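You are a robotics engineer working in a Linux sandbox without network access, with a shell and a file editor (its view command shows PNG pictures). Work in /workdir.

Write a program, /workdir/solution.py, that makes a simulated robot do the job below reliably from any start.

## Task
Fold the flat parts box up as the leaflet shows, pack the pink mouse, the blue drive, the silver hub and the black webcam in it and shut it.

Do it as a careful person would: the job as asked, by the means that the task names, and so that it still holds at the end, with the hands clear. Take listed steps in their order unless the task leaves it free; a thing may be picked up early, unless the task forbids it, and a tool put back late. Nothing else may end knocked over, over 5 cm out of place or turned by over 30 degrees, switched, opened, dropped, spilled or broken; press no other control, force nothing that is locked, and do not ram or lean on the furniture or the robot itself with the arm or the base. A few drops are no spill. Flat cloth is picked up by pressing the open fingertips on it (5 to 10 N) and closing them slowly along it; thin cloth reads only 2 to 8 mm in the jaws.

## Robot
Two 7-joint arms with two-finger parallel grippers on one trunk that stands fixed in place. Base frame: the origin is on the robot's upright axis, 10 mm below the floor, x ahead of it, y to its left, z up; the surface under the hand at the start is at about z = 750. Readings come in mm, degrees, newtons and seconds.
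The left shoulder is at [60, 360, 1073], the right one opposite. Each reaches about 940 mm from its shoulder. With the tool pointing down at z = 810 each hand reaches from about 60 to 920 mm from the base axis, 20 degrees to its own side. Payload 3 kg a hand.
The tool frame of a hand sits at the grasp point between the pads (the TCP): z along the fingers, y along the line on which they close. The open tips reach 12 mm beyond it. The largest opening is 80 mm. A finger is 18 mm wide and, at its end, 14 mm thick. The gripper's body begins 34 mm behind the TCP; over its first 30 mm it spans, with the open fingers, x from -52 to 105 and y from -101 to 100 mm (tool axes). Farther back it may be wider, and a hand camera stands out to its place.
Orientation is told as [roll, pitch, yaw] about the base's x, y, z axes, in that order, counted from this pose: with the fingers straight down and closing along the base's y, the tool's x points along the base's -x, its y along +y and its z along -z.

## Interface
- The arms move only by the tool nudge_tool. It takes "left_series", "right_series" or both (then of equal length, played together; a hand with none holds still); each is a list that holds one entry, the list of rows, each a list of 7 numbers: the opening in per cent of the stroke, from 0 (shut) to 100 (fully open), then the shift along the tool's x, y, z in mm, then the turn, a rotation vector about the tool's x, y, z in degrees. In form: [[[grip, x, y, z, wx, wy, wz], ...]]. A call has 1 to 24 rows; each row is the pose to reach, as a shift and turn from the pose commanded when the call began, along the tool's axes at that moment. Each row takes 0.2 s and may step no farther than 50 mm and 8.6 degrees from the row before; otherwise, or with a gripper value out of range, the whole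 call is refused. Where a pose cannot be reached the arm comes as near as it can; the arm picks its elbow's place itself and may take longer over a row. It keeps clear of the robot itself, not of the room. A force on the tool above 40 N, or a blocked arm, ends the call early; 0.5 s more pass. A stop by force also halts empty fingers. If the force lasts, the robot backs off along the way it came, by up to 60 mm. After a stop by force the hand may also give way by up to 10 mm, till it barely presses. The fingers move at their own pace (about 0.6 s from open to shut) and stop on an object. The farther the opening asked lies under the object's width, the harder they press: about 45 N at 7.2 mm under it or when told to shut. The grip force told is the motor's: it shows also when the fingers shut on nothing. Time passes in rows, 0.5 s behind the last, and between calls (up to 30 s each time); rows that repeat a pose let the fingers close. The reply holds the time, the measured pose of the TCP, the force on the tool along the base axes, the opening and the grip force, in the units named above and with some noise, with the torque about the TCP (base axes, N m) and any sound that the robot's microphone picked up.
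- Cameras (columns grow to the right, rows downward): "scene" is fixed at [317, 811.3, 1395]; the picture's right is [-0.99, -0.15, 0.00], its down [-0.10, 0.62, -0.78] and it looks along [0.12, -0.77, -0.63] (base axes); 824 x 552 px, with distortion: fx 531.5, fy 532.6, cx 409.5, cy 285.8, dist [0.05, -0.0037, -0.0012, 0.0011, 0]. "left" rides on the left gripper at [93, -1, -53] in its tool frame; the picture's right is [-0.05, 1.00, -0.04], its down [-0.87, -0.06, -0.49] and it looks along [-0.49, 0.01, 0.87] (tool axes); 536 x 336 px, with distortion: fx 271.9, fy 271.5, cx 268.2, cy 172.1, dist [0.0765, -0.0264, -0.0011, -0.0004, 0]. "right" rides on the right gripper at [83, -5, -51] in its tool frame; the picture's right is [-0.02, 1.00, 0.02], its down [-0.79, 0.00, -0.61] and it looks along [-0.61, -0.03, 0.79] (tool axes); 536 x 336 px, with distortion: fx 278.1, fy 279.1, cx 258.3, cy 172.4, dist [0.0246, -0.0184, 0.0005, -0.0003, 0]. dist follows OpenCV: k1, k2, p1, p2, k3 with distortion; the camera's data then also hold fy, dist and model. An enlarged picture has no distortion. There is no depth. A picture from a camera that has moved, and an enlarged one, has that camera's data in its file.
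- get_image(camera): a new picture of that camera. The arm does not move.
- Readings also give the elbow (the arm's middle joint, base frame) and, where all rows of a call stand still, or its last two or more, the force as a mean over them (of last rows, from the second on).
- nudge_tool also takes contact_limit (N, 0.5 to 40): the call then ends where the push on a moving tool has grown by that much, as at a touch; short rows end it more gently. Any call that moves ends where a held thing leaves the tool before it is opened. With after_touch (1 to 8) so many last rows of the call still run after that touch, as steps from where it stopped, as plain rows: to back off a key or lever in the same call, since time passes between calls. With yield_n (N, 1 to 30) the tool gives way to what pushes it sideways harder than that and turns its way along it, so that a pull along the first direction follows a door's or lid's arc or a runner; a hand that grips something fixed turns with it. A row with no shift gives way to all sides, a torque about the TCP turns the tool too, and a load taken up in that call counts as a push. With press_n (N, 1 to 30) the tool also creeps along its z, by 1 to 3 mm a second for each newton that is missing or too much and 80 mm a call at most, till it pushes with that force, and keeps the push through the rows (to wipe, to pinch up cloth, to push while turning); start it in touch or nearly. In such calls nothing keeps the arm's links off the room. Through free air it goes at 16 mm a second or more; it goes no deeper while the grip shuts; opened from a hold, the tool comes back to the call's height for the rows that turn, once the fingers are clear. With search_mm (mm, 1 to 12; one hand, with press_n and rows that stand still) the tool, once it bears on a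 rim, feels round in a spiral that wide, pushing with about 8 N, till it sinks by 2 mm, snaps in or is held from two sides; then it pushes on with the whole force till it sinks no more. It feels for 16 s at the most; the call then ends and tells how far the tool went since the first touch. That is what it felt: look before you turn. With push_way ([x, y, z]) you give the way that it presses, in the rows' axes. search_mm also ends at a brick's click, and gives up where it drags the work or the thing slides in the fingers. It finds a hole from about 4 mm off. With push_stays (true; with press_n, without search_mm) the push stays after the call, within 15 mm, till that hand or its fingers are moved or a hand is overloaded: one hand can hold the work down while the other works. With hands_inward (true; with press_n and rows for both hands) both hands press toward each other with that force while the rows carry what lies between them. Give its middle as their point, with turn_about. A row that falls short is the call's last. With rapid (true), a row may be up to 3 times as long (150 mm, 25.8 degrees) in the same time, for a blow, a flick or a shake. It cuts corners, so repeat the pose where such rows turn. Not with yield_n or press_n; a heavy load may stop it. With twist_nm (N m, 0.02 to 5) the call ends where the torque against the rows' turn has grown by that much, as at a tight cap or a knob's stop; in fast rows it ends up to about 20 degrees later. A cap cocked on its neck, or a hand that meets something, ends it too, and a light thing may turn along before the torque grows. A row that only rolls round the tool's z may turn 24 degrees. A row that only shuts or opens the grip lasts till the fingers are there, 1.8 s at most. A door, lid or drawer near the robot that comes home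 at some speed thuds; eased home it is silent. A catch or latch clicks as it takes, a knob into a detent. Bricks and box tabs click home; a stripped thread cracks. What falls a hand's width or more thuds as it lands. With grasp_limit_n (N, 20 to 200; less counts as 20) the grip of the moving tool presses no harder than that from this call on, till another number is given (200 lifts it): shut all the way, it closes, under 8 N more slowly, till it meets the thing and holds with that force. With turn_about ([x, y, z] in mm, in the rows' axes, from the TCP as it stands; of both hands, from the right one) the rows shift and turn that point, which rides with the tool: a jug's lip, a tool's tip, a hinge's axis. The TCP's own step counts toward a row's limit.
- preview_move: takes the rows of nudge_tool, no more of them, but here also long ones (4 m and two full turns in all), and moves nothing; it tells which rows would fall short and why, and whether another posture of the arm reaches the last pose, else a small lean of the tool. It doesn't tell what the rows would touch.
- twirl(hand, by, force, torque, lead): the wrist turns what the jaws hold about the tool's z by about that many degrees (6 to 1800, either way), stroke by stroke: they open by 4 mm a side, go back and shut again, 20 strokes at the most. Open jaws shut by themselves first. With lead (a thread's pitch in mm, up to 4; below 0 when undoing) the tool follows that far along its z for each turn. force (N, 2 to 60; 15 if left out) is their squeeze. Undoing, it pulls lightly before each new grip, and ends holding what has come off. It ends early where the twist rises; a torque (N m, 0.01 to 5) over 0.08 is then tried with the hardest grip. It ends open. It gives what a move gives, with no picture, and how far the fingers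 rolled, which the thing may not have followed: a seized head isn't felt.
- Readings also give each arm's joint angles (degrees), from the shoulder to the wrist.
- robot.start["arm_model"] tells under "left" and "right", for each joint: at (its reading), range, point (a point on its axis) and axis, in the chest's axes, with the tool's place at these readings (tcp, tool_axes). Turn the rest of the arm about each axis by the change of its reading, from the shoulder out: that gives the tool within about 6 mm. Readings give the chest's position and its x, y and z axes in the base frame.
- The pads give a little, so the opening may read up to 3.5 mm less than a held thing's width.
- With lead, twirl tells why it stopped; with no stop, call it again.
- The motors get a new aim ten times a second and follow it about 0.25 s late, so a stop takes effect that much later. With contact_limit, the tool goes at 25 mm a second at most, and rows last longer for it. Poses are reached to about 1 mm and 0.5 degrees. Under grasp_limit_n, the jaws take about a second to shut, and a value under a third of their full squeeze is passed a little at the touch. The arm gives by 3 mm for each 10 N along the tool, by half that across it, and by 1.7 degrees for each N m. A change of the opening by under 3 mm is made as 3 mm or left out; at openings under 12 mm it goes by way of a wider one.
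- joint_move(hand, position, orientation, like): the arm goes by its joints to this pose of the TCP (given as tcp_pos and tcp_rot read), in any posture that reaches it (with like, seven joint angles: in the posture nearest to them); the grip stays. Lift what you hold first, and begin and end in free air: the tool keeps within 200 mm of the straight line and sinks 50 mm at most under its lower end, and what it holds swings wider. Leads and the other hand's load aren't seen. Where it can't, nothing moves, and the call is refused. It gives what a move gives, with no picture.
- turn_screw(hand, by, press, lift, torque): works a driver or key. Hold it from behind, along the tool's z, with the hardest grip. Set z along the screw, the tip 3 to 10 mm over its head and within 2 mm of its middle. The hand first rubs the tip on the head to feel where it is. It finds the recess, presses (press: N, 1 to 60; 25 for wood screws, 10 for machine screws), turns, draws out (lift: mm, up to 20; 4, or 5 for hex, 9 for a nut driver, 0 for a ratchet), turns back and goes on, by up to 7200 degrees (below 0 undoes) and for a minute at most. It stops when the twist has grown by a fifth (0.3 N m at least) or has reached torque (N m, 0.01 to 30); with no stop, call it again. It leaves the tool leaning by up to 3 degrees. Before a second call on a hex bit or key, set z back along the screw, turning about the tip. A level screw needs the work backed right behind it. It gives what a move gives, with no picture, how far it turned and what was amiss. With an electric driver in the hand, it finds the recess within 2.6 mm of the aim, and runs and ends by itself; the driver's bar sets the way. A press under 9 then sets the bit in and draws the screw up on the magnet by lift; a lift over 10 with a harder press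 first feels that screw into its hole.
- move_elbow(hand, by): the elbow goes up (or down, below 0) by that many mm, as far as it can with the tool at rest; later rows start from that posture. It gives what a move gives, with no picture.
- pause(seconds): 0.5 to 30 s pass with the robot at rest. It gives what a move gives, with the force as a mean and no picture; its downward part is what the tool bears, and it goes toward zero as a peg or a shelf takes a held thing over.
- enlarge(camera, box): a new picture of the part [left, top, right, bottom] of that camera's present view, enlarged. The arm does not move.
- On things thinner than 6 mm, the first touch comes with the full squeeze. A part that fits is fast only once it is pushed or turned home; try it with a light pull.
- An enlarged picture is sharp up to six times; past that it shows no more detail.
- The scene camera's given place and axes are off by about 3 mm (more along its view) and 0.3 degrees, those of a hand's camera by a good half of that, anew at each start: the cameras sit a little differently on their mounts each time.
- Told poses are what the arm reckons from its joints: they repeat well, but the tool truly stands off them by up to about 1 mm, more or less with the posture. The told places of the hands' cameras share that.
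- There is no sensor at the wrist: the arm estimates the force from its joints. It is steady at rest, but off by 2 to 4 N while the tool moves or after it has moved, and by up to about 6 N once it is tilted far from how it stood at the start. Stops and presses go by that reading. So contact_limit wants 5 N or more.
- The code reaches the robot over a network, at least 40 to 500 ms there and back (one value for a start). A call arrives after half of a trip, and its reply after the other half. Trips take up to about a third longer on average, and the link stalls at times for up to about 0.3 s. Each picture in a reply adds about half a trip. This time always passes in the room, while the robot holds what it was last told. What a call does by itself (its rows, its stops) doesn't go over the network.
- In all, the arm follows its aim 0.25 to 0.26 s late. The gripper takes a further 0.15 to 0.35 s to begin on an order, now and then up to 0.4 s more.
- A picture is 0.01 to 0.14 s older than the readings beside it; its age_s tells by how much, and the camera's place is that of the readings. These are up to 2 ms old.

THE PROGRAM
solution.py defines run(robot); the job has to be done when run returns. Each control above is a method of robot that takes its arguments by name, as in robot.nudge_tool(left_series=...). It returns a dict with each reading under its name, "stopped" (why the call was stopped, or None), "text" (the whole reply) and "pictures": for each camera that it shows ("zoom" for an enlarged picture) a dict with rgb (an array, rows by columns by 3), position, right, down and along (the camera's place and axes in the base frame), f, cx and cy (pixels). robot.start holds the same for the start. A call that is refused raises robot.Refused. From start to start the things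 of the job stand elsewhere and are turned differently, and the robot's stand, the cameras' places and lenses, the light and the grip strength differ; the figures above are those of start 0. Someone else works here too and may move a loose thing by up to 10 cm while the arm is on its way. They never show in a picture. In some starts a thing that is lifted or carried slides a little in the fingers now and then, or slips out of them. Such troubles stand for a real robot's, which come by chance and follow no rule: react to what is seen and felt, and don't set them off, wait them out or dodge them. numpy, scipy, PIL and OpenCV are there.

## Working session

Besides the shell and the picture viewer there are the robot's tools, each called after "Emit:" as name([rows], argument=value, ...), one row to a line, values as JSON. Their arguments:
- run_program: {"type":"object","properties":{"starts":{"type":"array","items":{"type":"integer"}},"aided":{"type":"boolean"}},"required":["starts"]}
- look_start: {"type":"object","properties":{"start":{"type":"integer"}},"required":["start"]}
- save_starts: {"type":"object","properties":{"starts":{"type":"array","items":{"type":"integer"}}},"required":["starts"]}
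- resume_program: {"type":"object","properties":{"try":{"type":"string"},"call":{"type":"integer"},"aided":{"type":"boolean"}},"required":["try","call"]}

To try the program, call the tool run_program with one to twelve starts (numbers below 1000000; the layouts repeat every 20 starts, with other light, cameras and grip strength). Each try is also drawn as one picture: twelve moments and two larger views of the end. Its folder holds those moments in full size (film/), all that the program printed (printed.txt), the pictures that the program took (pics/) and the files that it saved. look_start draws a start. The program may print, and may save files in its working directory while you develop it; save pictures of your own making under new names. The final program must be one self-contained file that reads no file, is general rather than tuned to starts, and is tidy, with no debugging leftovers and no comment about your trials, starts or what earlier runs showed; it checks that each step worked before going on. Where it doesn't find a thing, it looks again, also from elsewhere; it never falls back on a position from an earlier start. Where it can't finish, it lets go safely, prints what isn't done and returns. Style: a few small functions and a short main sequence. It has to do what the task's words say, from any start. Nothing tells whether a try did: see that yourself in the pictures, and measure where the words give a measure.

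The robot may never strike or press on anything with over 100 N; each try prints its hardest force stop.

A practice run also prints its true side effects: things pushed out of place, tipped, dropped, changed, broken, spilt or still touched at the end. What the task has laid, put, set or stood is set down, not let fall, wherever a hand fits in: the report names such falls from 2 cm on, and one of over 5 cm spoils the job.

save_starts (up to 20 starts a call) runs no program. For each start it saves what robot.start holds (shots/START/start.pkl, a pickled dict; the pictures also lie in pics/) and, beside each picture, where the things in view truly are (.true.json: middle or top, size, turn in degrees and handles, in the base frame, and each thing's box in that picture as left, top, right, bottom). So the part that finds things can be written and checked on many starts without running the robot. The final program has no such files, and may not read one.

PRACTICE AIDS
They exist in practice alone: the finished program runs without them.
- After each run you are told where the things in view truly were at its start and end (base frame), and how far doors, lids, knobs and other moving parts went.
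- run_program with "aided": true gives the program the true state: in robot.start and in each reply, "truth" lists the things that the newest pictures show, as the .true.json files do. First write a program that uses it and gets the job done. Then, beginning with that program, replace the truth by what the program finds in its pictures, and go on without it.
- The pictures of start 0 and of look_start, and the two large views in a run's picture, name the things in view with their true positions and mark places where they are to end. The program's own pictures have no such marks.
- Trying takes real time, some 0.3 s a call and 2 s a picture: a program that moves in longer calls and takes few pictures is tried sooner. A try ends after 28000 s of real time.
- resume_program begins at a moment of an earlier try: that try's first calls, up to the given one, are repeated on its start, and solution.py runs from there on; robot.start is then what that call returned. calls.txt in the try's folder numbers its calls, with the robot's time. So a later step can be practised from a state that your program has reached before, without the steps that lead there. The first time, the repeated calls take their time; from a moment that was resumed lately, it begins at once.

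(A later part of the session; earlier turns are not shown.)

```bash
cd /workdir && ls src dev old && wc -l src/*.py && cat src/00*.py src/10_geometry.py src/20_blank.py
```

```text
dev:
arm.py
chk.py
geo.py
hooks.py
leaf.py
lib.py
maps.py
mk.sh
mont.py
off.py
ortho.py
poses.npy
shut_091.py
sum.py
trial.py
vis.py

old:
hooks_091.py
src_091

src:
10_geometry.py
20_blank.py
30_arm.py
40_plan.py
45_sight.py
60_fold.py
70_pack.py
  109 src/10_geometry.py
   65 src/20_blank.py
  153 src/30_arm.py
  143 src/40_plan.py
  123 src/45_sight.py
  393 src/60_fold.py
   31 src/70_pack.py
 1017 total
"""Fold the flat parts box, pack the four things in it and shut it.

Lengths are in mm and angles in degrees. The box frame has its origin on the table under the
middle of the box's floor, y toward the lid and z up.
"""
from collections import namedtuple
from functools import cached_property
from itertools import product

import cv2
import numpy as np
from scipy import ndimage
from scipy.optimize import least_squares
from scipy.spatial.distance import cdist
from scipy.spatial.transform import Rotation


class Trouble(Exception):
    """A step did not work out."""


# ---------------------------------------------------------------- geometry

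def vec(*values):
    return np.array(values, float)


X, Y, UP = np.eye(3)
TOOL_DOWN = np.diag([-1.0, 1.0, -1.0])
TIP, FINGER, OPEN = 12.0, 13.0, 80.0  # tips beyond the TCP, their thickness, widest opening
Pose = namedtuple("Pose", "p R gap")


def turn(axis, angle):
    return Rotation.from_rotvec(np.multiply.outer(angle, axis), degrees=True).as_matrix()


def heading(angle):
    return vec(np.cos(np.radians(angle)), np.sin(np.radians(angle)), 0)


def azimuth(v):
    return np.degrees(np.arctan2(v[..., 1], v[..., 0]))


def norm(v):
    return np.linalg.norm(v, axis=-1)


def along(corners, spacing):
    """Points along the line through the corners."""
    corners = np.asarray(corners, float)
    return np.vstack([np.linspace(a, b, int(norm(b - a) / spacing) + 2)
                      for a, b in zip(corners, corners[1:])])


def box_distance(points, low, high):
    """Signed distance of points from an axis-aligned box."""
    out = np.maximum(np.subtract(low, points), np.subtract(points, high))
    return norm(np.maximum(out, 0)) + np.minimum(out.max(-1), 0)


def tool(camera, lean=0, toward=0):
    """Tool axes: fingers down, camera toward one azimuth, wrist leaning toward another."""
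    return turn(heading(toward + 90), lean) @ turn(UP, camera - 180) @ TOOL_DOWN


def tips(point, R, gap, side=None):
    """The pose with the middle of the fingertips at the point or, given a side (an azimuth),
    the gripping edge of the fingertip on that side."""
    y = 0 if side is None else gap / 2 * np.sign(R[:, 1] @ heading(side))
    return Pose(point - R @ vec(0, y, TIP), R, gap)


def tip_of(pose):
    return pose.p + TIP * pose.R[:, 2]


def shifted(pose, by):
    return pose._replace(p=pose.p + by)


class Frame:
    """A place with its axes."""

    def __init__(self, origin, yaw=0.0, R=None):
        self.origin, self.R = np.array(origin, float), turn(UP, yaw) if R is None else R
        self.yaw = azimuth(self.R[:, 0])

    def to_base(self, points):
        return np.asarray(points, float) @ self.R.T + self.origin

    def to_local(self, points):
        return (np.asarray(points, float) - self.origin) @ self.R

    def place(self, pose):
        return Pose(self.to_base(pose.p), self.R @ pose.R, pose.gap)

    def relative(self, pose):
        return Pose(self.to_local(pose.p), self.R.T @ pose.R, pose.gap)

    def moved(self, x, y, yaw, z=0.0):
        return Frame(self.origin + (x, y, z), self.yaw + yaw)

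    def distance(self, other, radius):
        """How far a point that far from the origin lies from its place in the other frame."""
        return norm(other.origin - self.origin) + radius * norm(other.R[:, 0] - self.R[:, 0])


# ---------------------------------------------------------------- the blank

CARD = 3.0
Panel = namedtuple("Panel", "parent outward hinge outline")


def mirrored(half):
    return half + [(-x, y) for x, y in reversed(half)]


def cut_blank():
    """The panels as they lie flat: parent, azimuth away from it, place of the crease, outline."""
    panels = {
        "floor": Panel(None, 0, 0, mirrored([(101.5, -81.5), (101.5, 81.5)])),
        "front wall": Panel("floor", -90, 81.5, mirrored([(102.5, -126.5), (102.5, -81.5)])),
        "wall top": Panel("front wall", -90, 126.5, mirrored([(98.5, -133.3), (98.5, -126.5)])),
        "inner wall": Panel("wall top", -90, 133.3, mirrored([(95.5, -175.3), (98.5, -133.3)])),
        "back wall": Panel("floor", 90, 81.5, mirrored([(101, 81.5), (101, 126.5)])),
        "lid": Panel("back wall", 90, 126.5, mirrored([(97.2, 126.5), (97.2, 279.3)])),
        "flap": Panel("lid", 90, 279.3, mirrored([(91.5, 279.3), (80, 315.5)])),
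    }
    for side, sign, outward in (("right", 1, 0), ("left", -1, 180)):
        for name, parent, way, hinge, outline in (
            ("side", "floor", outward, 101.5,
             [(101.5, -78.3), (146.5, -78.3), (146.5, 78.3), (101.5, 78.3)]),
            ("back ear", f"{side} side", 90, 78.3,
             [(104, 78.3), (144.5, 78.3), (144.5, 110), (134.5, 130), (104, 130)]),
            ("front ear", f"{side} side", -90, 78.3,
             [(104, -136.5), (134, -136.5), (144, -116), (144, -78.3), (104, -78.3)]),
            ("wing", "lid", outward, 97.2,
             [(97.2, 131.5), (106, 134), (118, 146), (133.2, 172), (133.2, 258), (97.2, 272)]),
        ):
            panels[f"{side} {name}"] = Panel(parent, way, hinge,
                                             [(sign * x, y) for x, y in outline][::sign])
    return panels


PANELS = cut_blank()


def folded(name, angles, points=None):
    """Where points of a panel (its outline if none are given) are at these crease angles."""
    points = np.array(PANELS[name].outline if points is None else points, float)
    if points.shape[1] == 2:
        points = np.column_stack([points, np.full(len(points), CARD / 2)])
    while (panel := PANELS[name]).parent:
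        pivot = heading(panel.outward) * panel.hinge + UP * CARD / 2
        points = (points - pivot) @ turn(heading(panel.outward - 90), angles.get(name, 0)).T + pivot
        name = panel.parent
    return points


def standing_edges(*states):
    """Points on all card edges that are off the table in any of these states."""
    outlines = [folded(name, angles) for angles in states for name in PANELS]
    points = np.vstack([along([*corners, corners[0]], 10) for corners in outlines])
    return np.unique(points[points[:, 2] > 2 * CARD].round(), axis=0)


def faces(angles, names=PANELS):
    """The outlines of both faces of these panels."""
    return [folded(name, angles, [(*corner, z) for corner in PANELS[name].outline])
            for name in names for z in (0, CARD)]

cat: 'src/00*.py': No such file or directory
```

```bash
cd /workdir && cat src/30_arm.py src/40_plan.py
```

```text
# ---------------------------------------------------------------- the arms

TIP = 12.0
FINGER = 13.0
OPEN = 80.0
HAND_BOXES = [((-22, -101, -60), (22, 101, -34)), ((-32, -101, -140), (32, 101, -60)),
              ((-52, -40, -80), (-20, 40, -40)), ((20, -12, -95), (80, 12, -55))]


class Arm:
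    """One arm: a model of its links, and the calls that move it."""

    def __init__(self, robot, name):
        self.robot, self.name, self.reply = robot, name, robot.start
        self.model = {key: np.array(value) for key, value in robot.start["arm_model"][name].items()}
        self.chest = vec(*robot.start["chest position"])
        self.shoulder = self.chest + self.model["point"][0]
        self.sign = self.model["axis"][0][2]
        self.aim = self.measured()
        self.camera = (robot.start["pictures"][name]["position"] - self.aim.p) @ self.aim.R

    def read(self, key):
        return np.array(self.reply[f"{self.name}_{key}"], float)

    def measured(self):
        R = Rotation.from_euler("xyz", self.read("tcp_rot"), degrees=True).as_matrix() @ TOOL_DOWN
        return Pose(self.read("tcp_pos"), R, float(self.read("finger_gap")))

    def joints(self):
        return self.read("joint angles")

    def links(self, q):
        """Joint points, joint axes, tool place and tool axes for rows of joint angles."""
        R, shift, points, axes = np.tile(np.eye(3), (len(q), 1, 1)), self.chest, [], []
        model = self.model
        for axis, point, angle in zip(model["axis"], model["point"], (q - model["at"]).T):
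            points.append(R @ point + shift)
            axes.append(R @ axis)
            R = R @ turn(axis, angle)
            shift = points[-1] - R @ point
        return np.array(points), np.array(axes), R @ model["tcp"] + shift, R @ model["tool_axes"].T

    def solve(self, poses, swivel=0.0):
        """Joint angles for the poses, and the degrees to spare before a joint's limit."""
        p, R = np.array([pose.p for pose in poses]), np.array([pose.R for pose in poses])
        q = np.tile(vec(0, 15, 0, 120, 0, 50, 0), (len(p), 1))
        bearing = azimuth(p - 200 * R[:, :, 2] - self.shoulder)
        q[:, 0], q[:, 2] = self.sign * bearing - 0.8 * swivel, swivel
        q[:, 6] = self.sign * (bearing - azimuth(R[:, :, 0]) + 180)
        liked = q.copy()
        for pull in [0.6] * 9 + [0] * 3:
            points, axes, at, now = self.links(q)
            error = np.hstack([(p - at) / 300, np.cross(now, R, axis=1).sum(2) / 2])[..., None]
            J = np.dstack([np.cross(axes, at - points) / 300, axes]).transpose(1, 2, 0)
            Jt = J.transpose(0, 2, 1)
            step = np.radians((liked - q) * (0, 0, pull, 0, pull, 0, 0))[..., None]
            step = (step + Jt @ np.linalg.solve(J @ Jt + 1e-4 * np.eye(6), error - J @ step))[..., 0]
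            q += np.degrees(step / np.maximum(1, 2 * np.abs(step).max(1, keepdims=True)))
        q[:, 6] = (q[:, 6] + 225) % 360 - 225
        low, high = self.model["range"].T
        low = np.maximum(low, (-180, -180, -180, 35, -180, -180, -360))  # the elbow stays bent
        spare = np.minimum(q - low, high - q).min(1)
        return q, np.where(norm(error[..., 0]) < 0.003, spare, -90)

    def balls(self, q):
        """The arm as balls (centres, radii): first its foot, last its hand."""
        (_, shoulder, _, elbow, wrist, _, flange), axes, p, R = self.links(np.atleast_2d(q))
        x, y, z = R.transpose(2, 0, 1)
        upper, fore = self.sign * axes[2], self.sign * axes[4]
        balls = [(shoulder - UP * d, r) for d, r in ((290, 90), (200, 68), (120, 64))]
        balls += [(shoulder + axes[1] * d, 62) for d in (-60, 60)]
        balls += [(shoulder + upper * d, 60) for d in (130, 235)]
        balls += [(elbow + axes[3] * d, 58) for d in (-55, 55)]
        balls += [(wrist - fore * d + axes[5] * s, r) for d, s, r in (
            (295, 0, 58), (220, 0, 58), (175, 45, 45), (130, 72, 35), (90, 82, 35), (50, 88, 36),
            (0, 82, 50), (0, 35, 50), (0, -5, 50))]
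        balls += [(flange - z * d, 48) for d in (145, 107, 71, 35)]
        balls += [(p - z * d + y * s, r) for d, r in ((120, 30), (88, 34), (58, 27))
                  for s in (-77, -38, 0, 38, 77)]
        balls += [(p - z * 62 - x * 28 + y * s, 27) for s in (-25, 25)]
        balls += [(p + R @ (self.camera - (3, 0, 8)), 26)]
        return np.stack([ball[0] for ball in balls], 1), vec(*[ball[1] for ball in balls])

    def hand_clearance(self, poses, points, fingers=True):
        """For each pose, the least distance between the hand and the points."""
        if not len(points):
            return np.full(len(poses), np.inf)
        boxes = HAND_BOXES + [(self.camera - (22, 18, 26), self.camera + (15, 18, 10))]
        gaps = []
        for pose in poses:
            local = (points - pose.p) @ pose.R
            parts = [box_distance(local, *box) for box in boxes]
            if fingers:
                local[:, 1] = np.abs(local[:, 1]) - pose.gap / 2
                parts += [box_distance(local, (-9, 0, -7), (9, 13, TIP)),
                          box_distance(local, (-10, 4, -16), (10, 20, -7)),
                          box_distance(local, (-11, 8, -34), (11, 26, -16))]
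            gaps.append(np.min(parts))
        return np.array(gaps)

    def jump(self, pose, q):
        """Go to the pose by the joints."""
        angles = Rotation.from_matrix(pose.R @ TOOL_DOWN).as_euler("xyz", degrees=True)
        try:
            self.reply = self.robot.joint_move(hand=self.name, position=pose.p.tolist(),
                                               orientation=angles.tolist(), like=q.tolist())
        except self.robot.Refused as refusal:
            raise Trouble(f"the {self.name} arm finds no way: {refusal}") from None
        self.aim = pose._replace(gap=self.aim.gap)
        self.check()

    def move(self, *poses, step=30, settle=0, **options):
        """Go through the poses in straight lines, at most step mm a row."""
        path = [self.aim]
        for pose in poses:
            last = path[-1]
            swing = Rotation.from_matrix(last.R.T @ pose.R).as_rotvec(degrees=True)
            count = int(max(norm(pose.p - last.p) / step, norm(swing) / 6)) + 1
            path += [Pose(last.p + (pose.p - last.p) * t, last.R @ turn(swing, t), pose.gap)
                     for t in np.arange(1, count + 1) / count]
        path = path[1:] + path[-1:] * settle
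        for first in range(0, len(path), 24):
            part, (p, R, _) = path[first:first + 24], self.aim
            rows = [[np.clip(100 * pose.gap / OPEN, 0, 100), *(pose.p - p) @ R,
                     *Rotation.from_matrix(R.T @ pose.R).as_rotvec(degrees=True)] for pose in part]
            self.reply = self.robot.nudge_tool(**{f"{self.name}_series": [np.array(rows).tolist()]},
                                               **options)
            self.aim = part[-1]
            self.check()

    def check(self):
        problem = self.reply["stopped"] or "out of reach" in self.reply["text"] and "out of reach"
        if problem:
            self.sync()
            raise Trouble(f"the {self.name} arm: {problem}")

    def sync(self):
        """Take the measured pose as the commanded one; right only in free air."""
        self.aim = self.measured()._replace(gap=self.aim.gap)

    def grip(self, gap, **options):
        self.move(self.aim._replace(gap=gap), settle=1, **options)

    def press(self, way, force, *poses, **options):
        """Push that way (base axes) with that force while going through the poses."""
        self.move(*poses, press_n=force, push_way=(way @ self.aim.R).tolist(), **options)

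    def back_off(self, *shifts, step=20):
        """Leave a contact by these shifts, one after the other."""
        self.move(*[shifted(self.aim, by) for by in np.cumsum(shifts, 0)], step=step)
        self.sync()


# ---------------------------------------------------------------- keeping clear

LEAFLET_HALF, LEAFLET_HEIGHT, LEAFLET_SLOPE = 210.0, 265.0, 54.0
ARM_MARGIN, LEAFLET_MARGIN, AMPLE = 22.0, 8.0, 20.0
HOVER = 85.0
SWIVELS = vec(0, -30, 30, -55, 55)


class Cell:
    """The two arms and what is known about the table."""

    def __init__(self, robot):
        self.robot = robot
        self.arms = self.left, self.right = Arm(robot, "left"), Arm(robot, "right")
        self.box = None      # Frame
        self.angles = {}     # crease angles by panel
        self.leaflet = None  # Frame at the middle of its lower edge, x pointing into it
        self.things = {}     # loose things by name

    def other(self, arm):
        return self.right if arm is self.left else self.left

    def obstacles(self, *states, but=None):
        """Points on the loose things and on the card, as it is and in the given states."""
        card = standing_edges(self.angles, *[{**self.angles, **state} for state in states])
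        things = [thing.points() for name, thing in self.things.items() if name != but]
        return np.vstack([self.box.to_base(card), *things])


def leaflet_distance(cell, points):
    x, y, z = np.moveaxis(cell.leaflet.to_local(points), -1, 0)
    cos, sin, _ = heading(LEAFLET_SLOPE)
    face = np.maximum.reduce([z * cos - x * sin, z - LEAFLET_HEIGHT, -x])
    beside = np.abs(y) - LEAFLET_HALF
    return np.where(beside > 0, np.hypot(np.maximum(face, 0), beside), face)


def room(cell, arm, q, others=None):
    """For rows of joint angles, the mm to spare from the leaflet, the table, the arm's own
    foot and the other arm in the given postures."""
    centres, radii = arm.balls(q)
    spare = [leaflet_distance(cell, centres) - radii - LEAFLET_MARGIN,
             2 * (centres[:, 3:, 2] - radii[3:] - cell.box.origin[2])]
    spare += [norm(centres[:, 15:] - centres[:, [k]]) - radii[15:] - radii[k] - 10 for k in range(5)]
    if others is not None:
        theirs, their_radii = cell.other(arm).balls(others)
        for posture in theirs:
            apart = (cdist(centres.reshape(-1, 3), posture) - their_radii).min(1)
            spare.append(apart.reshape(len(centres), -1) - radii - ARM_MARGIN)
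    return np.min([part.min(1) for part in spare], 0)


def ease(cell, arm, poses, others=None, swivel=0.0):
    """Joint angles for the poses, and how well each is reached: below 0 it is not."""
    q, spare = arm.solve(poses, swivel)
    return q, np.minimum(room(cell, arm, q, others), 3 * (spare - 2))


def travel(cell, arm, pose, q=None):
    """Take the hand through free air to the pose, by a detour if the direct way is tight."""
    start, end = arm.joints(), arm.solve([pose])[0][0] if q is None else q
    floor = min(arm.aim.p[2], pose.p[2]) - 12

    def clearance(a, b):
        t = np.linspace(0, 1, 13)[:, None, None]
        path = (a * (1 - t) + b * t).reshape(-1, 7)
        spare = np.minimum(room(cell, arm, path, cell.other(arm).joints()),
                           2 * (arm.links(path)[2][:, 2] - floor))
        return spare.reshape(13, -1)

    direct = clearance(start, end)
    enough = min(direct[0, 0], direct[-1, 0], AMPLE) - 3
    if direct.min() < enough:
        middle = Rotation.from_matrix(arm.links(np.linspace(start, end, 5))[3]).as_matrix()
        detours = [Pose(p + vec(dx, -arm.sign * dy, dz), R, pose.gap)
                   for p, R in product((arm.aim.p, pose.p), middle)
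                   for dx, dy, dz in product((-80, 0, 80), (0, 70, 160), (20, 110))]
        via, spare = arm.solve(detours)
        spare = np.minimum.reduce([clearance(start, via).min(0), clearance(via, end).min(0), 3 * spare])
        best = np.argmax(np.minimum(spare, enough) - (norm(via - start) + norm(via - end)) / 200)
        if max(spare[best], direct.min()) < min(enough, -8):
            raise Trouble(f"the {arm.name} arm has no clear way")
        if spare[best] > direct.min():
            arm.jump(detours[best], via[best])
    arm.jump(pose, end)
    if pose.gap != arm.aim.gap:
        arm.grip(pose.gap)


def rise(cell, arm, height=HOVER):
    """Lift the fingertips straight up to that height over the table."""
    missing = cell.box.origin[2] + height + TIP - arm.measured().p[2]
    if missing > 3:
        arm.back_off(UP * (missing + 8))


def parking(cell, arm):
    place = Frame((*arm.shoulder[:2], cell.box.origin[2]), -arm.sign * 12)
    return place.pose((420, 0, 240), place.tool(180), arm.aim.gap)


def stand_by(cell, arm):
    """Take the arm to its own side, out of the other one's way."""
    if norm(parking(cell, arm).p - arm.aim.p) > 20:
        rise(cell, arm)
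        travel(cell, arm, parking(cell, arm))


def hovering(cell, pose):
    return shifted(pose, UP * max(0, cell.box.origin[2] + DEV.get('hover', HOVER) + TIP - pose.p[2]))


def rate(cell, arm, poses, others, obstacles=()):
    """How well the arm goes through the poses, and the elbow's swivel for that."""
    path = [hovering(cell, poses[0]), *poses]
    q, spare = ease(cell, arm, path * len(SWIVELS), others, np.repeat(SWIVELS, len(path)))
    q, spare = q.reshape(len(SWIVELS), -1, 7), spare.reshape(len(SWIVELS), -1).min(1)
    free = min(5 * (arm.hand_clearance(poses, obstacles).min() - 1.5), AMPLE)
    spare = np.minimum(np.minimum(spare, free), 70 - np.abs(np.diff(q, axis=1)).max((1, 2)))
    scores = np.where(spare > -8, spare - np.abs(SWIVELS) / 12, -np.inf)
    return scores.max(), SWIVELS[np.argmax(scores)]


def reach(cell, ways, obstacles=(), alone=True):
    """Choose the best of the ways (arm, poses, ...) and take its hand over the first pose.
    Unless the other hand is needed where it is, that one gets out of the way."""
    def others(arm):
        other = cell.other(arm)
        return other.solve([parking(cell, other)])[0] if alone else other.joints()

    scores, swivels = zip(*[rate(cell, way[0], way[1], others(way[0]), obstacles) for way in ways])
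    best = int(np.argmax(scores))
    print('reach', np.round(scores), swivels[best])
    if scores[best] == -np.inf:
        why(cell, ways[:4], alone, obstacles)
        raise Trouble("no hand finds room")
    arm, above = ways[best][0], hovering(cell, ways[best][1][0])
    if alone:
        stand_by(cell, cell.other(arm))
    travel(cell, arm, above, arm.solve([above], swivels[best])[0][0])
    return ways[best]
```

```bash
cd /workdir && cat src/45_sight.py; cat dev/hooks.py; cat dev/mk.sh; cat dev/vis.py
```

```text
# ---------------------------------------------------------------- pictures

CARD_BROWN = 0.22


class View:
    """A picture of a hand's camera, without distortion, and where it was taken from."""

    def __init__(self, arm):
        picture = arm.robot.get_image(camera=arm.name)["pictures"][arm.name]
        self.arm, self.hand = arm, arm.frame.place(arm.measured())
        self.K = vec((picture["f"], 0, picture["cx"]),
                     (0, picture.get("fy", picture["f"]), picture["cy"]), (0, 0, 1))
        self.told = Frame(picture["position"],
                          R=vec(picture["right"], picture["down"], picture["along"]).T)
        self.mount(arm.mount)
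        rgb, dist = np.float32(picture["rgb"]), np.float32(picture.get("dist", np.zeros(5)))
        self.colour = np.log(cv2.undistort(cv2.GaussianBlur(rgb, (0, 0), 1), self.K, dist) + 6)
        self.seen = np.uint8(cv2.undistort(np.ones(rgb.shape[:2]), self.K, dist) > 0.99)
        for sign in (-1, 1):
            finger = [(x, sign * (self.hand.gap / 2 + y), z) for x in (-14, 14)
                      for y, z in ((-4, 16), (18, 16), (31, -30), (-4, -30))]
            pixels = self.project(self.hand.p + finger @ self.hand.R.T)
            cv2.fillConvexPoly(self.seen, cv2.convexHull(np.int32(pixels)), 0)
        self.pixels = np.moveaxis(np.indices(self.seen.shape)[::-1], 0, -1)

    def mount(self, error):
        """Correct the camera's told place by a shift and a turn along its own axes."""
        self.camera = Frame(self.told.to_base(error[:3]), R=self.told.R @ turn(error[3:6], 1))

    def project(self, points):
        rays = self.camera.to_local(points) @ self.K.T
        return rays[..., :2] / np.maximum(rays[..., 2:], 1)

    def on_level(self, pixels, z):
        """Where the rays of these pixels meet the level z."""
        rays = np.insert(pixels, 2, 1, -1) @ np.linalg.inv(self.K).T @ self.camera.R.T
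        eye = self.camera.origin
        return eye + rays * (z - eye[2]) / np.minimum(rays[..., 2:], -0.01)

    def sample(self, layer, points, outside=0):
        rows_columns = np.moveaxis(self.project(points), -1, 0)[::-1]
        return ndimage.map_coordinates(layer, rows_columns, float, order=1, cval=outside)

    @cached_property
    def tint(self):
        """Brightness, red over green and green over blue, as logarithms against the table."""
        red, green, blue = np.moveaxis(self.colour - self.arm.white, -1, 0)
        return green, red - green, green - blue

    @cached_property
    def card(self):
        """1 where the picture shows card, -1 where it shows something else, 0 where nothing."""
        _, reddish, yellowish = self.tint
        brown = reddish + yellowish - 2 * np.maximum(reddish - yellowish - 0.1, 0)
        return np.where(cv2.medianBlur(np.float32(brown), 5) > CARD_BROWN, 1, -1) * self.seen

    @cached_property
    def off_card(self):
        """The signed distance in pixels from the edge of the card."""
        outside, inside = (ndimage.distance_transform_edt(part) for part in (self.card < 1, self.card > -1))
        return cv2.GaussianBlur(outside - inside + self.card / 2, (0, 0), 1)


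def covered(eye, outlines, points):
    """Which points lie, seen from the eye, within one of the convex outlines."""
    within = np.zeros(len(points), bool)
    for rays in (corners - eye for corners in outlines):
        walls = np.cross(rays, np.roll(rays, -1, 0))
        within |= ((points - eye) @ walls.T * (walls @ rays.mean(0)) > 0).all(1)
    return within


def silhouette(eye, outlines, spacing):
    """Points on the silhouette of the outlines, and the ways outward from them."""
    points, ways = [], []
    for corners in outlines:
        for a, b in zip(corners, np.roll(corners, -1, 0)):
            count = int(norm(b - a) / spacing) + 1
            way = np.cross(np.cross(b - a, a - corners.mean(0)), b - a)
            points += [a + (b - a) * (k + 0.5) / count for k in range(count)]
            ways += [way / norm(way)] * count
    points, ways = np.array(points), np.array(ways)
    free = ~(covered(eye, outlines, points + 0.2 * ways) | covered(eye, outlines, points + 6 * ways))
    return points[free], ways[free]


def search(views, outlines, frame, reach, swing):
    """The place within that reach and swing where the outlines best match the card in view."""
    rims = [silhouette(frame.to_local(view.camera.origin), outlines, 25) for view in views]
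    while reach > 4:
        steps, band = np.linspace(-reach, reach, 31 if reach > 40 else 9), np.clip(reach / 2, 4, 14)
        shifts = vec(*product(steps, steps, [0]))
        yaws = np.linspace(-swing, swing, max(7, int(swing / 6) * 2 + 1))
        scores = -np.add.outer(np.abs(yaws) * 3, norm(shifts)) / 1000
        for (k, yaw), (view, (points, ways)) in product(enumerate(yaws), zip(views, rims)):
            inner, outer = (view.sample(view.card, frame.moved(0, 0, yaw).to_base(points + by * ways)
                                        + shifts[:, None]) for by in (-band, band))
            scores[k] += (np.maximum(inner, 0) * np.maximum(-outer, 0) + np.minimum(inner, 0) / 2).sum(1)
        k, n = np.unravel_index(scores.argmax(), scores.shape)
        frame = frame.moved(*shifts[n, :2], yaws[k])
        reach, swing = 1.3 * (steps[1] - steps[0]), 1.3 * (yaws[1] - yaws[0])
    return frame


def misfit(view, outlines, frame):
    """A function that tells, for a frame near the given one, by how many pixels the points of
    the silhouette miss the card's edge."""
    points, _ = silhouette(frame.to_local(view.camera.origin), outlines, 5)
    well_seen = cv2.erode(view.seen, np.ones((13, 13)), borderValue=0)
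    points = points[view.sample(well_seen, frame.to_base(points)) > 0.5]
    return lambda near: view.sample(view.off_card, near.to_base(points), 9) - view.arm.mount[6]


def fit(views, outlines, frame):
    """The frame nearby that fits best, and the share of the silhouette that then fits."""
    misses = [misfit(view, outlines, frame) for view in views]
    result = least_squares(
        lambda x: np.concatenate([x / (8, 8, 3), *[miss(frame.moved(*x)) for miss in misses]]),
        np.zeros(3), loss="cauchy")
    return frame.moved(*result.x), np.sum(np.abs(result.fun[3:]) < 2.5) / max(len(result.fun), 60)



# ======== DEV HOOKS
import time
np.set_printoptions(precision=1, suppress=True, linewidth=200)
POSES = [[423.97, 130.31, 751.02, -8.95], [618.24, 71.6, 736.02, 11.14], [616.38, 100.02, 738.02, 20.69], [506.12, 78.28, 739.98, 25.6], [687.78, 200.65, 740.02, -8.08], [512.08, 244.99, 739.02, -12.55], [587.06, 217.77, 747.02, -11.31], [434.83, 171.62, 732.98, 5.88], [522.71, 68.17, 739.98, -1.97], [434.19, 261.43, 732.98, 20.97], [521.03, 247.81, 749.02, 30.6], [572.91, 190.04, 733.02, 10.08], [390.74, 218.93, 739.98, 2.77], [525.82, 209.43, 735.98, -0.24], [458.38, 160.1, 744.98, -7.91], [582.83, 199.81, 747.98, 55.73], [560.26, 221.81, 745.98, 35.67], [518.16, 16.38, 740.02, -22.67], [488.86, 289.36, 748.98, 3.17], [488.97, 233.15, 746.02, -5.04]]
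MODEL = {'left': {'at': [11.08, 16.79, 4.71, 109.25, -1.67, 54.0, 16.64], 'range': [[-164.0, 164.0], [-99.0, 99.0], [-164.0, 164.0], [6.0, 174.0], [-164.0, 164.0], [-33.0, 179.0], [-209.0, 119.0]], 'point': [[60.0, 360.0, 0.0], [60.0, 360.0, 0.0], [149.6, 342.4, 302.5], [225.5, 320.7, 278.8], [570.5, 220.5, 119.9], [570.5, 220.5, 119.9], [654.8, 195.3, 12.9]], 'axis': [[0.0, 0.0, -1.0], [0.1922, 0.9813, 0.0], [-0.2836, 0.0555, -0.9573], [0.2688, 0.9629, -0.0237], [-0.7755, 0.231, 0.5875], [0.2854, 0.9584, -0.0001], [-0.0002, 0.0002, 1.0]], 'slides': [False, False, False, False, False, False, False], 'tcp': [654.9, 195.3, -87.1], 'tool_axes': [[-1.0, -0.001, -0.0002], [-0.001, 1.0, -0.0002], [0.0002, -0.0002, -1.0]]}, 'right': {'at': [4.9, -21.08, 5.04, 151.6, 2.4, 49.42, 8.04], 'range': [[-164.0, 164.0], [-99.0, 99.0], [-164.0, 164.0], [6.0, 174.0], [-164.0, 164.0], [-33.0, 179.0], [-209.0, 119.0]], 'point': [[60.0, -360.0, 0.0], [60.0, -360.0, 0.0], [-53.2, -369.7, 294.9], [22.5, -355.9, 324.4], [363.9, -304.2, 137.3], [363.9, -304.2, 137.3], [451.1, -291.8, 30.3]], 'axis': [[0.0, 0.0, 1.0], [-0.0854, 0.9963, 0.0], [-0.3583, -0.0307, 0.9331], [-0.1668, 0.9855, -0.0316], [0.7521, 0.1064, -0.6504], [-0.1399, 0.9902, 0.0002], [0.0, 0.0002, -1.0]], 'slides': [False, False, False, False, False, False, False], 'tcp': [451.1, -291.8, -69.7], 'tool_axes': [[-1.0, -0.0001, 0.0], [-0.0001, 1.0, 0.0002], [0.0, 0.0002, -1.0]]}}
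DEV = {'T': {}, 'fresh': set(), 'n': 0}
class Spy:
    def __init__(s, robot):
        s.r = robot; s.Refused = robot.Refused; s.start = dict(robot.start); s.note(robot.start)
        if 'arm_model' not in s.start or 'left' not in s.start['pictures']:
            s.start = s.pause(seconds=0.5); s.start['arm_model'] = MODEL
            s.start['pictures'] = {c: s.get_image(camera=c)['pictures'][c] for c in ('left', 'right', 'scene')}
    def note(s, r):
        if r.get('truth'): DEV['fresh'] = set()
        for t in r.get('truth') or []:
            n = t['name'].replace('flat parts box ', '').replace('lid wing', 'wing').replace('lid flap', 'flap'); DEV['T'][n] = t; DEV['fresh'].add(n)
        for l in r['text'].split('\n'):
            if l.startswith(('sound', 'stopped in')) and not DEV.get('quiet') or 'out of reach' in l: print('   #%d' % DEV['n'], l.replace('the force on the tool passed its limit at ', '').split('(the readings')[0][:150])
        return r
    def __getattr__(s, k):
        def call(**kw):
            DEV['n'] += 1
            return s.note(getattr(s.r, k)(**kw))
        return call
def state(all=False):
    T = DEV['T']; b = T.get('flat parts box')
    if not b: return ''
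    return f"box {b['centre'][0]:.0f},{b['centre'][1]:.0f},{b['yaw']:.0f}" + (f" TILT{b['tilt']} " if b['tilt'] else ' ') + ' '.join(''.join(w[0] for w in n.split()) + f"={t['now']:.0f}" for n, t in sorted(T.items()) if 'now' in t and (all or abs(t['now'] - DEV.setdefault('shown', {}).get(n, 0)) > 1.5) and not DEV.setdefault('shown', {}).update({n: t['now']}))
def log(tag, arm):
    B = DEV['cell'].box; m = arm.measured()
    print('#%d' % DEV['n'], tag, arm.name[0], B.to_local(m.p + m.R[:, 2] * TIP).round(), 'ln%.0f' % np.degrees(np.arccos(-m.R[2, 2])), 'F', (arm.read('contact_force') @ B.R).round(), 'g%.0f/%.0f:%.0fN' % (m.gap, arm.aim.gap, arm.read('grip_force')), state(), arm.joints().round() if DEV.get('q') else '')
def true_box():
    b = DEV['T']['flat parts box']
    for x, y, z, a in POSES:
        if abs(x - b['centre'][0]) < .8 and abs(y - b['centre'][1]) < .8 and abs(a - b['yaw']) < .7: return Frame((x, y, z - 1.5), a)
    return Frame((*b['centre'][:2], b['foot_top_z'][0]), b['yaw'])
def true_look(cell):
    cell.box = true_box(); cell.angles.update({n: t['now'] for n, t in DEV['T'].items() if 'now' in t})
    l = DEV['T'].get('box leaflet')
    if l: cell.leaflet = Frame(vec(*l['centre'][:2], l['foot_top_z'][0]) - 96.5 * heading(l['yaw'] + 90), l['yaw'] + 90)
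    elif cell.leaflet is None: cell.leaflet = Frame(cell.box.to_base((400, 0, 0)), cell.box.yaw)
def begin(robot):
    cell = DEV['cell'] = Cell(Spy(robot)); return cell
def attempt(cell, arm, name, *a):
    true_look(cell); print('---', name, arm.name)
    stand_by(cell, cell.other(arm))
    fold_panel(cell, arm, name, *a)
def snap(cell, at=(0, -40, 30), half=190):
    c = cell.robot.start['pictures']['scene']; d = cell.box.to_base(at) - c['position']; z = d @ c['along']
    u, v, h = c['cx'] + c['f'] * (d @ c['right']) / z, c['cy'] + c['f'] * (d @ c['down']) / z, c['f'] * half / z
    H, W = c['rgb'].shape[:2]
    cell.robot.enlarge(camera='scene', box=[int(max(0, u - h)), int(max(0, v - .7 * h)), int(min(W - 1, u + h)), int(min(H - 1, v + .7 * h))])
def why(cell, ways, alone=True, obstacles=()):
    for way in ways:
        arm, poses = way[:2]; o = cell.other(arm); others = o.solve([parking(cell, o)])[0] if alone else o.joints()
        path = [hovering(cell, poses[0]), *poses]; out = []
        for sw in SWIVELS[:3]:
            q, sp = arm.solve(path, sw); k = np.argmin(sp); low, high = arm.model['range'].T
            r0, r1 = room(cell, arm, q), room(cell, arm, q, others)
            out.append('sw%d j%d@%d:%.0f room@%d:%.0f other@%d:%.0f dq%.0f' % (sw, 1 + np.argmin(np.minimum(q[k] - np.maximum(low, (-180, -180, -180, 35, -180, -180, -360)), high - q[k])), k, sp[k], r0.argmin(), r0.min(), r1.argmin(), r1.min(), np.abs(np.diff(q, axis=0)).max()))
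        print('  why', arm.name[0], ' | '.join(out), 'free %.0f' % arm.hand_clearance(poses, obstacles).min())
#!/bin/bash
cat /workdir/src/*.py /workdir/dev/hooks.py - > /workdir/solution.py
import pickle, glob, time, sys
src=''.join(open(f).read() for f in sorted(glob.glob('/workdir/src/*.py')) if f.split('/')[-1][:2] in ('10','20','45','46'))
open('/tmp/vis_all.py','w').write(src); exec(compile(src,'/tmp/vis_all.py','exec'))
exec([l for l in open('/workdir/dev/hooks.py') if l.startswith('POSES')][0])
np.set_printoptions(precision=1, suppress=True, linewidth=200)
class FArm:
    def __init__(s,name): s.name=name; s.robot=s; s.frame=Frame((0,0,0)); s.mount=np.zeros(7); s.white=None
    def get_image(s,camera): return {'pictures':{camera:s.pic}}
    def measured(s): return Pose(*s.pose)
def views_of(d):
    arms={n:FArm(n) for n in ('left','right')}; out=[]
    for tag,a,pic,pose,*more in d:
        arm=arms[a]; arm.pic,arm.pose=pic,pose; v=View(arm); v.tag=tag; v.rgb=cv2.undistort(pic['rgb'],v.K,np.float32(pic['dist'])); v.more=more; out.append(v)
        if arm.white is None:
            c=v.colour; P=v.on_level(v.pixels,745.); ok=(v.seen>0)&(np.abs(P[...,0]-650)<220)&(np.abs(P[...,1])<450)&(np.ptp(c,axis=2)<0.2)&(c[...,1]>4)
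            arm.white=np.median(c[ok],0)
    return out
def show(items,cols=3,name='m'):
    ims=[]
    for v,pts in items:
        im=np.clip(v.rgb[...,::-1]*1.5,0,255).astype(np.uint8).copy(); im[v.seen==0]//=2
        im[np.abs(v.off_card)<0.5]=(255,255,0)
        for u in v.project(pts):
            if np.abs(u).max()<2000: cv2.circle(im,tuple(np.int32(np.round(u))),1,(0,0,255),-1)
        ims.append(im)
    while len(ims)%cols: ims.append(ims[0]*0)
    cv2.imwrite(f'/workdir/pics/{name}.png',np.vstack([np.hstack(ims[i:i+cols]) for i in range(0,len(ims),cols)]))
```

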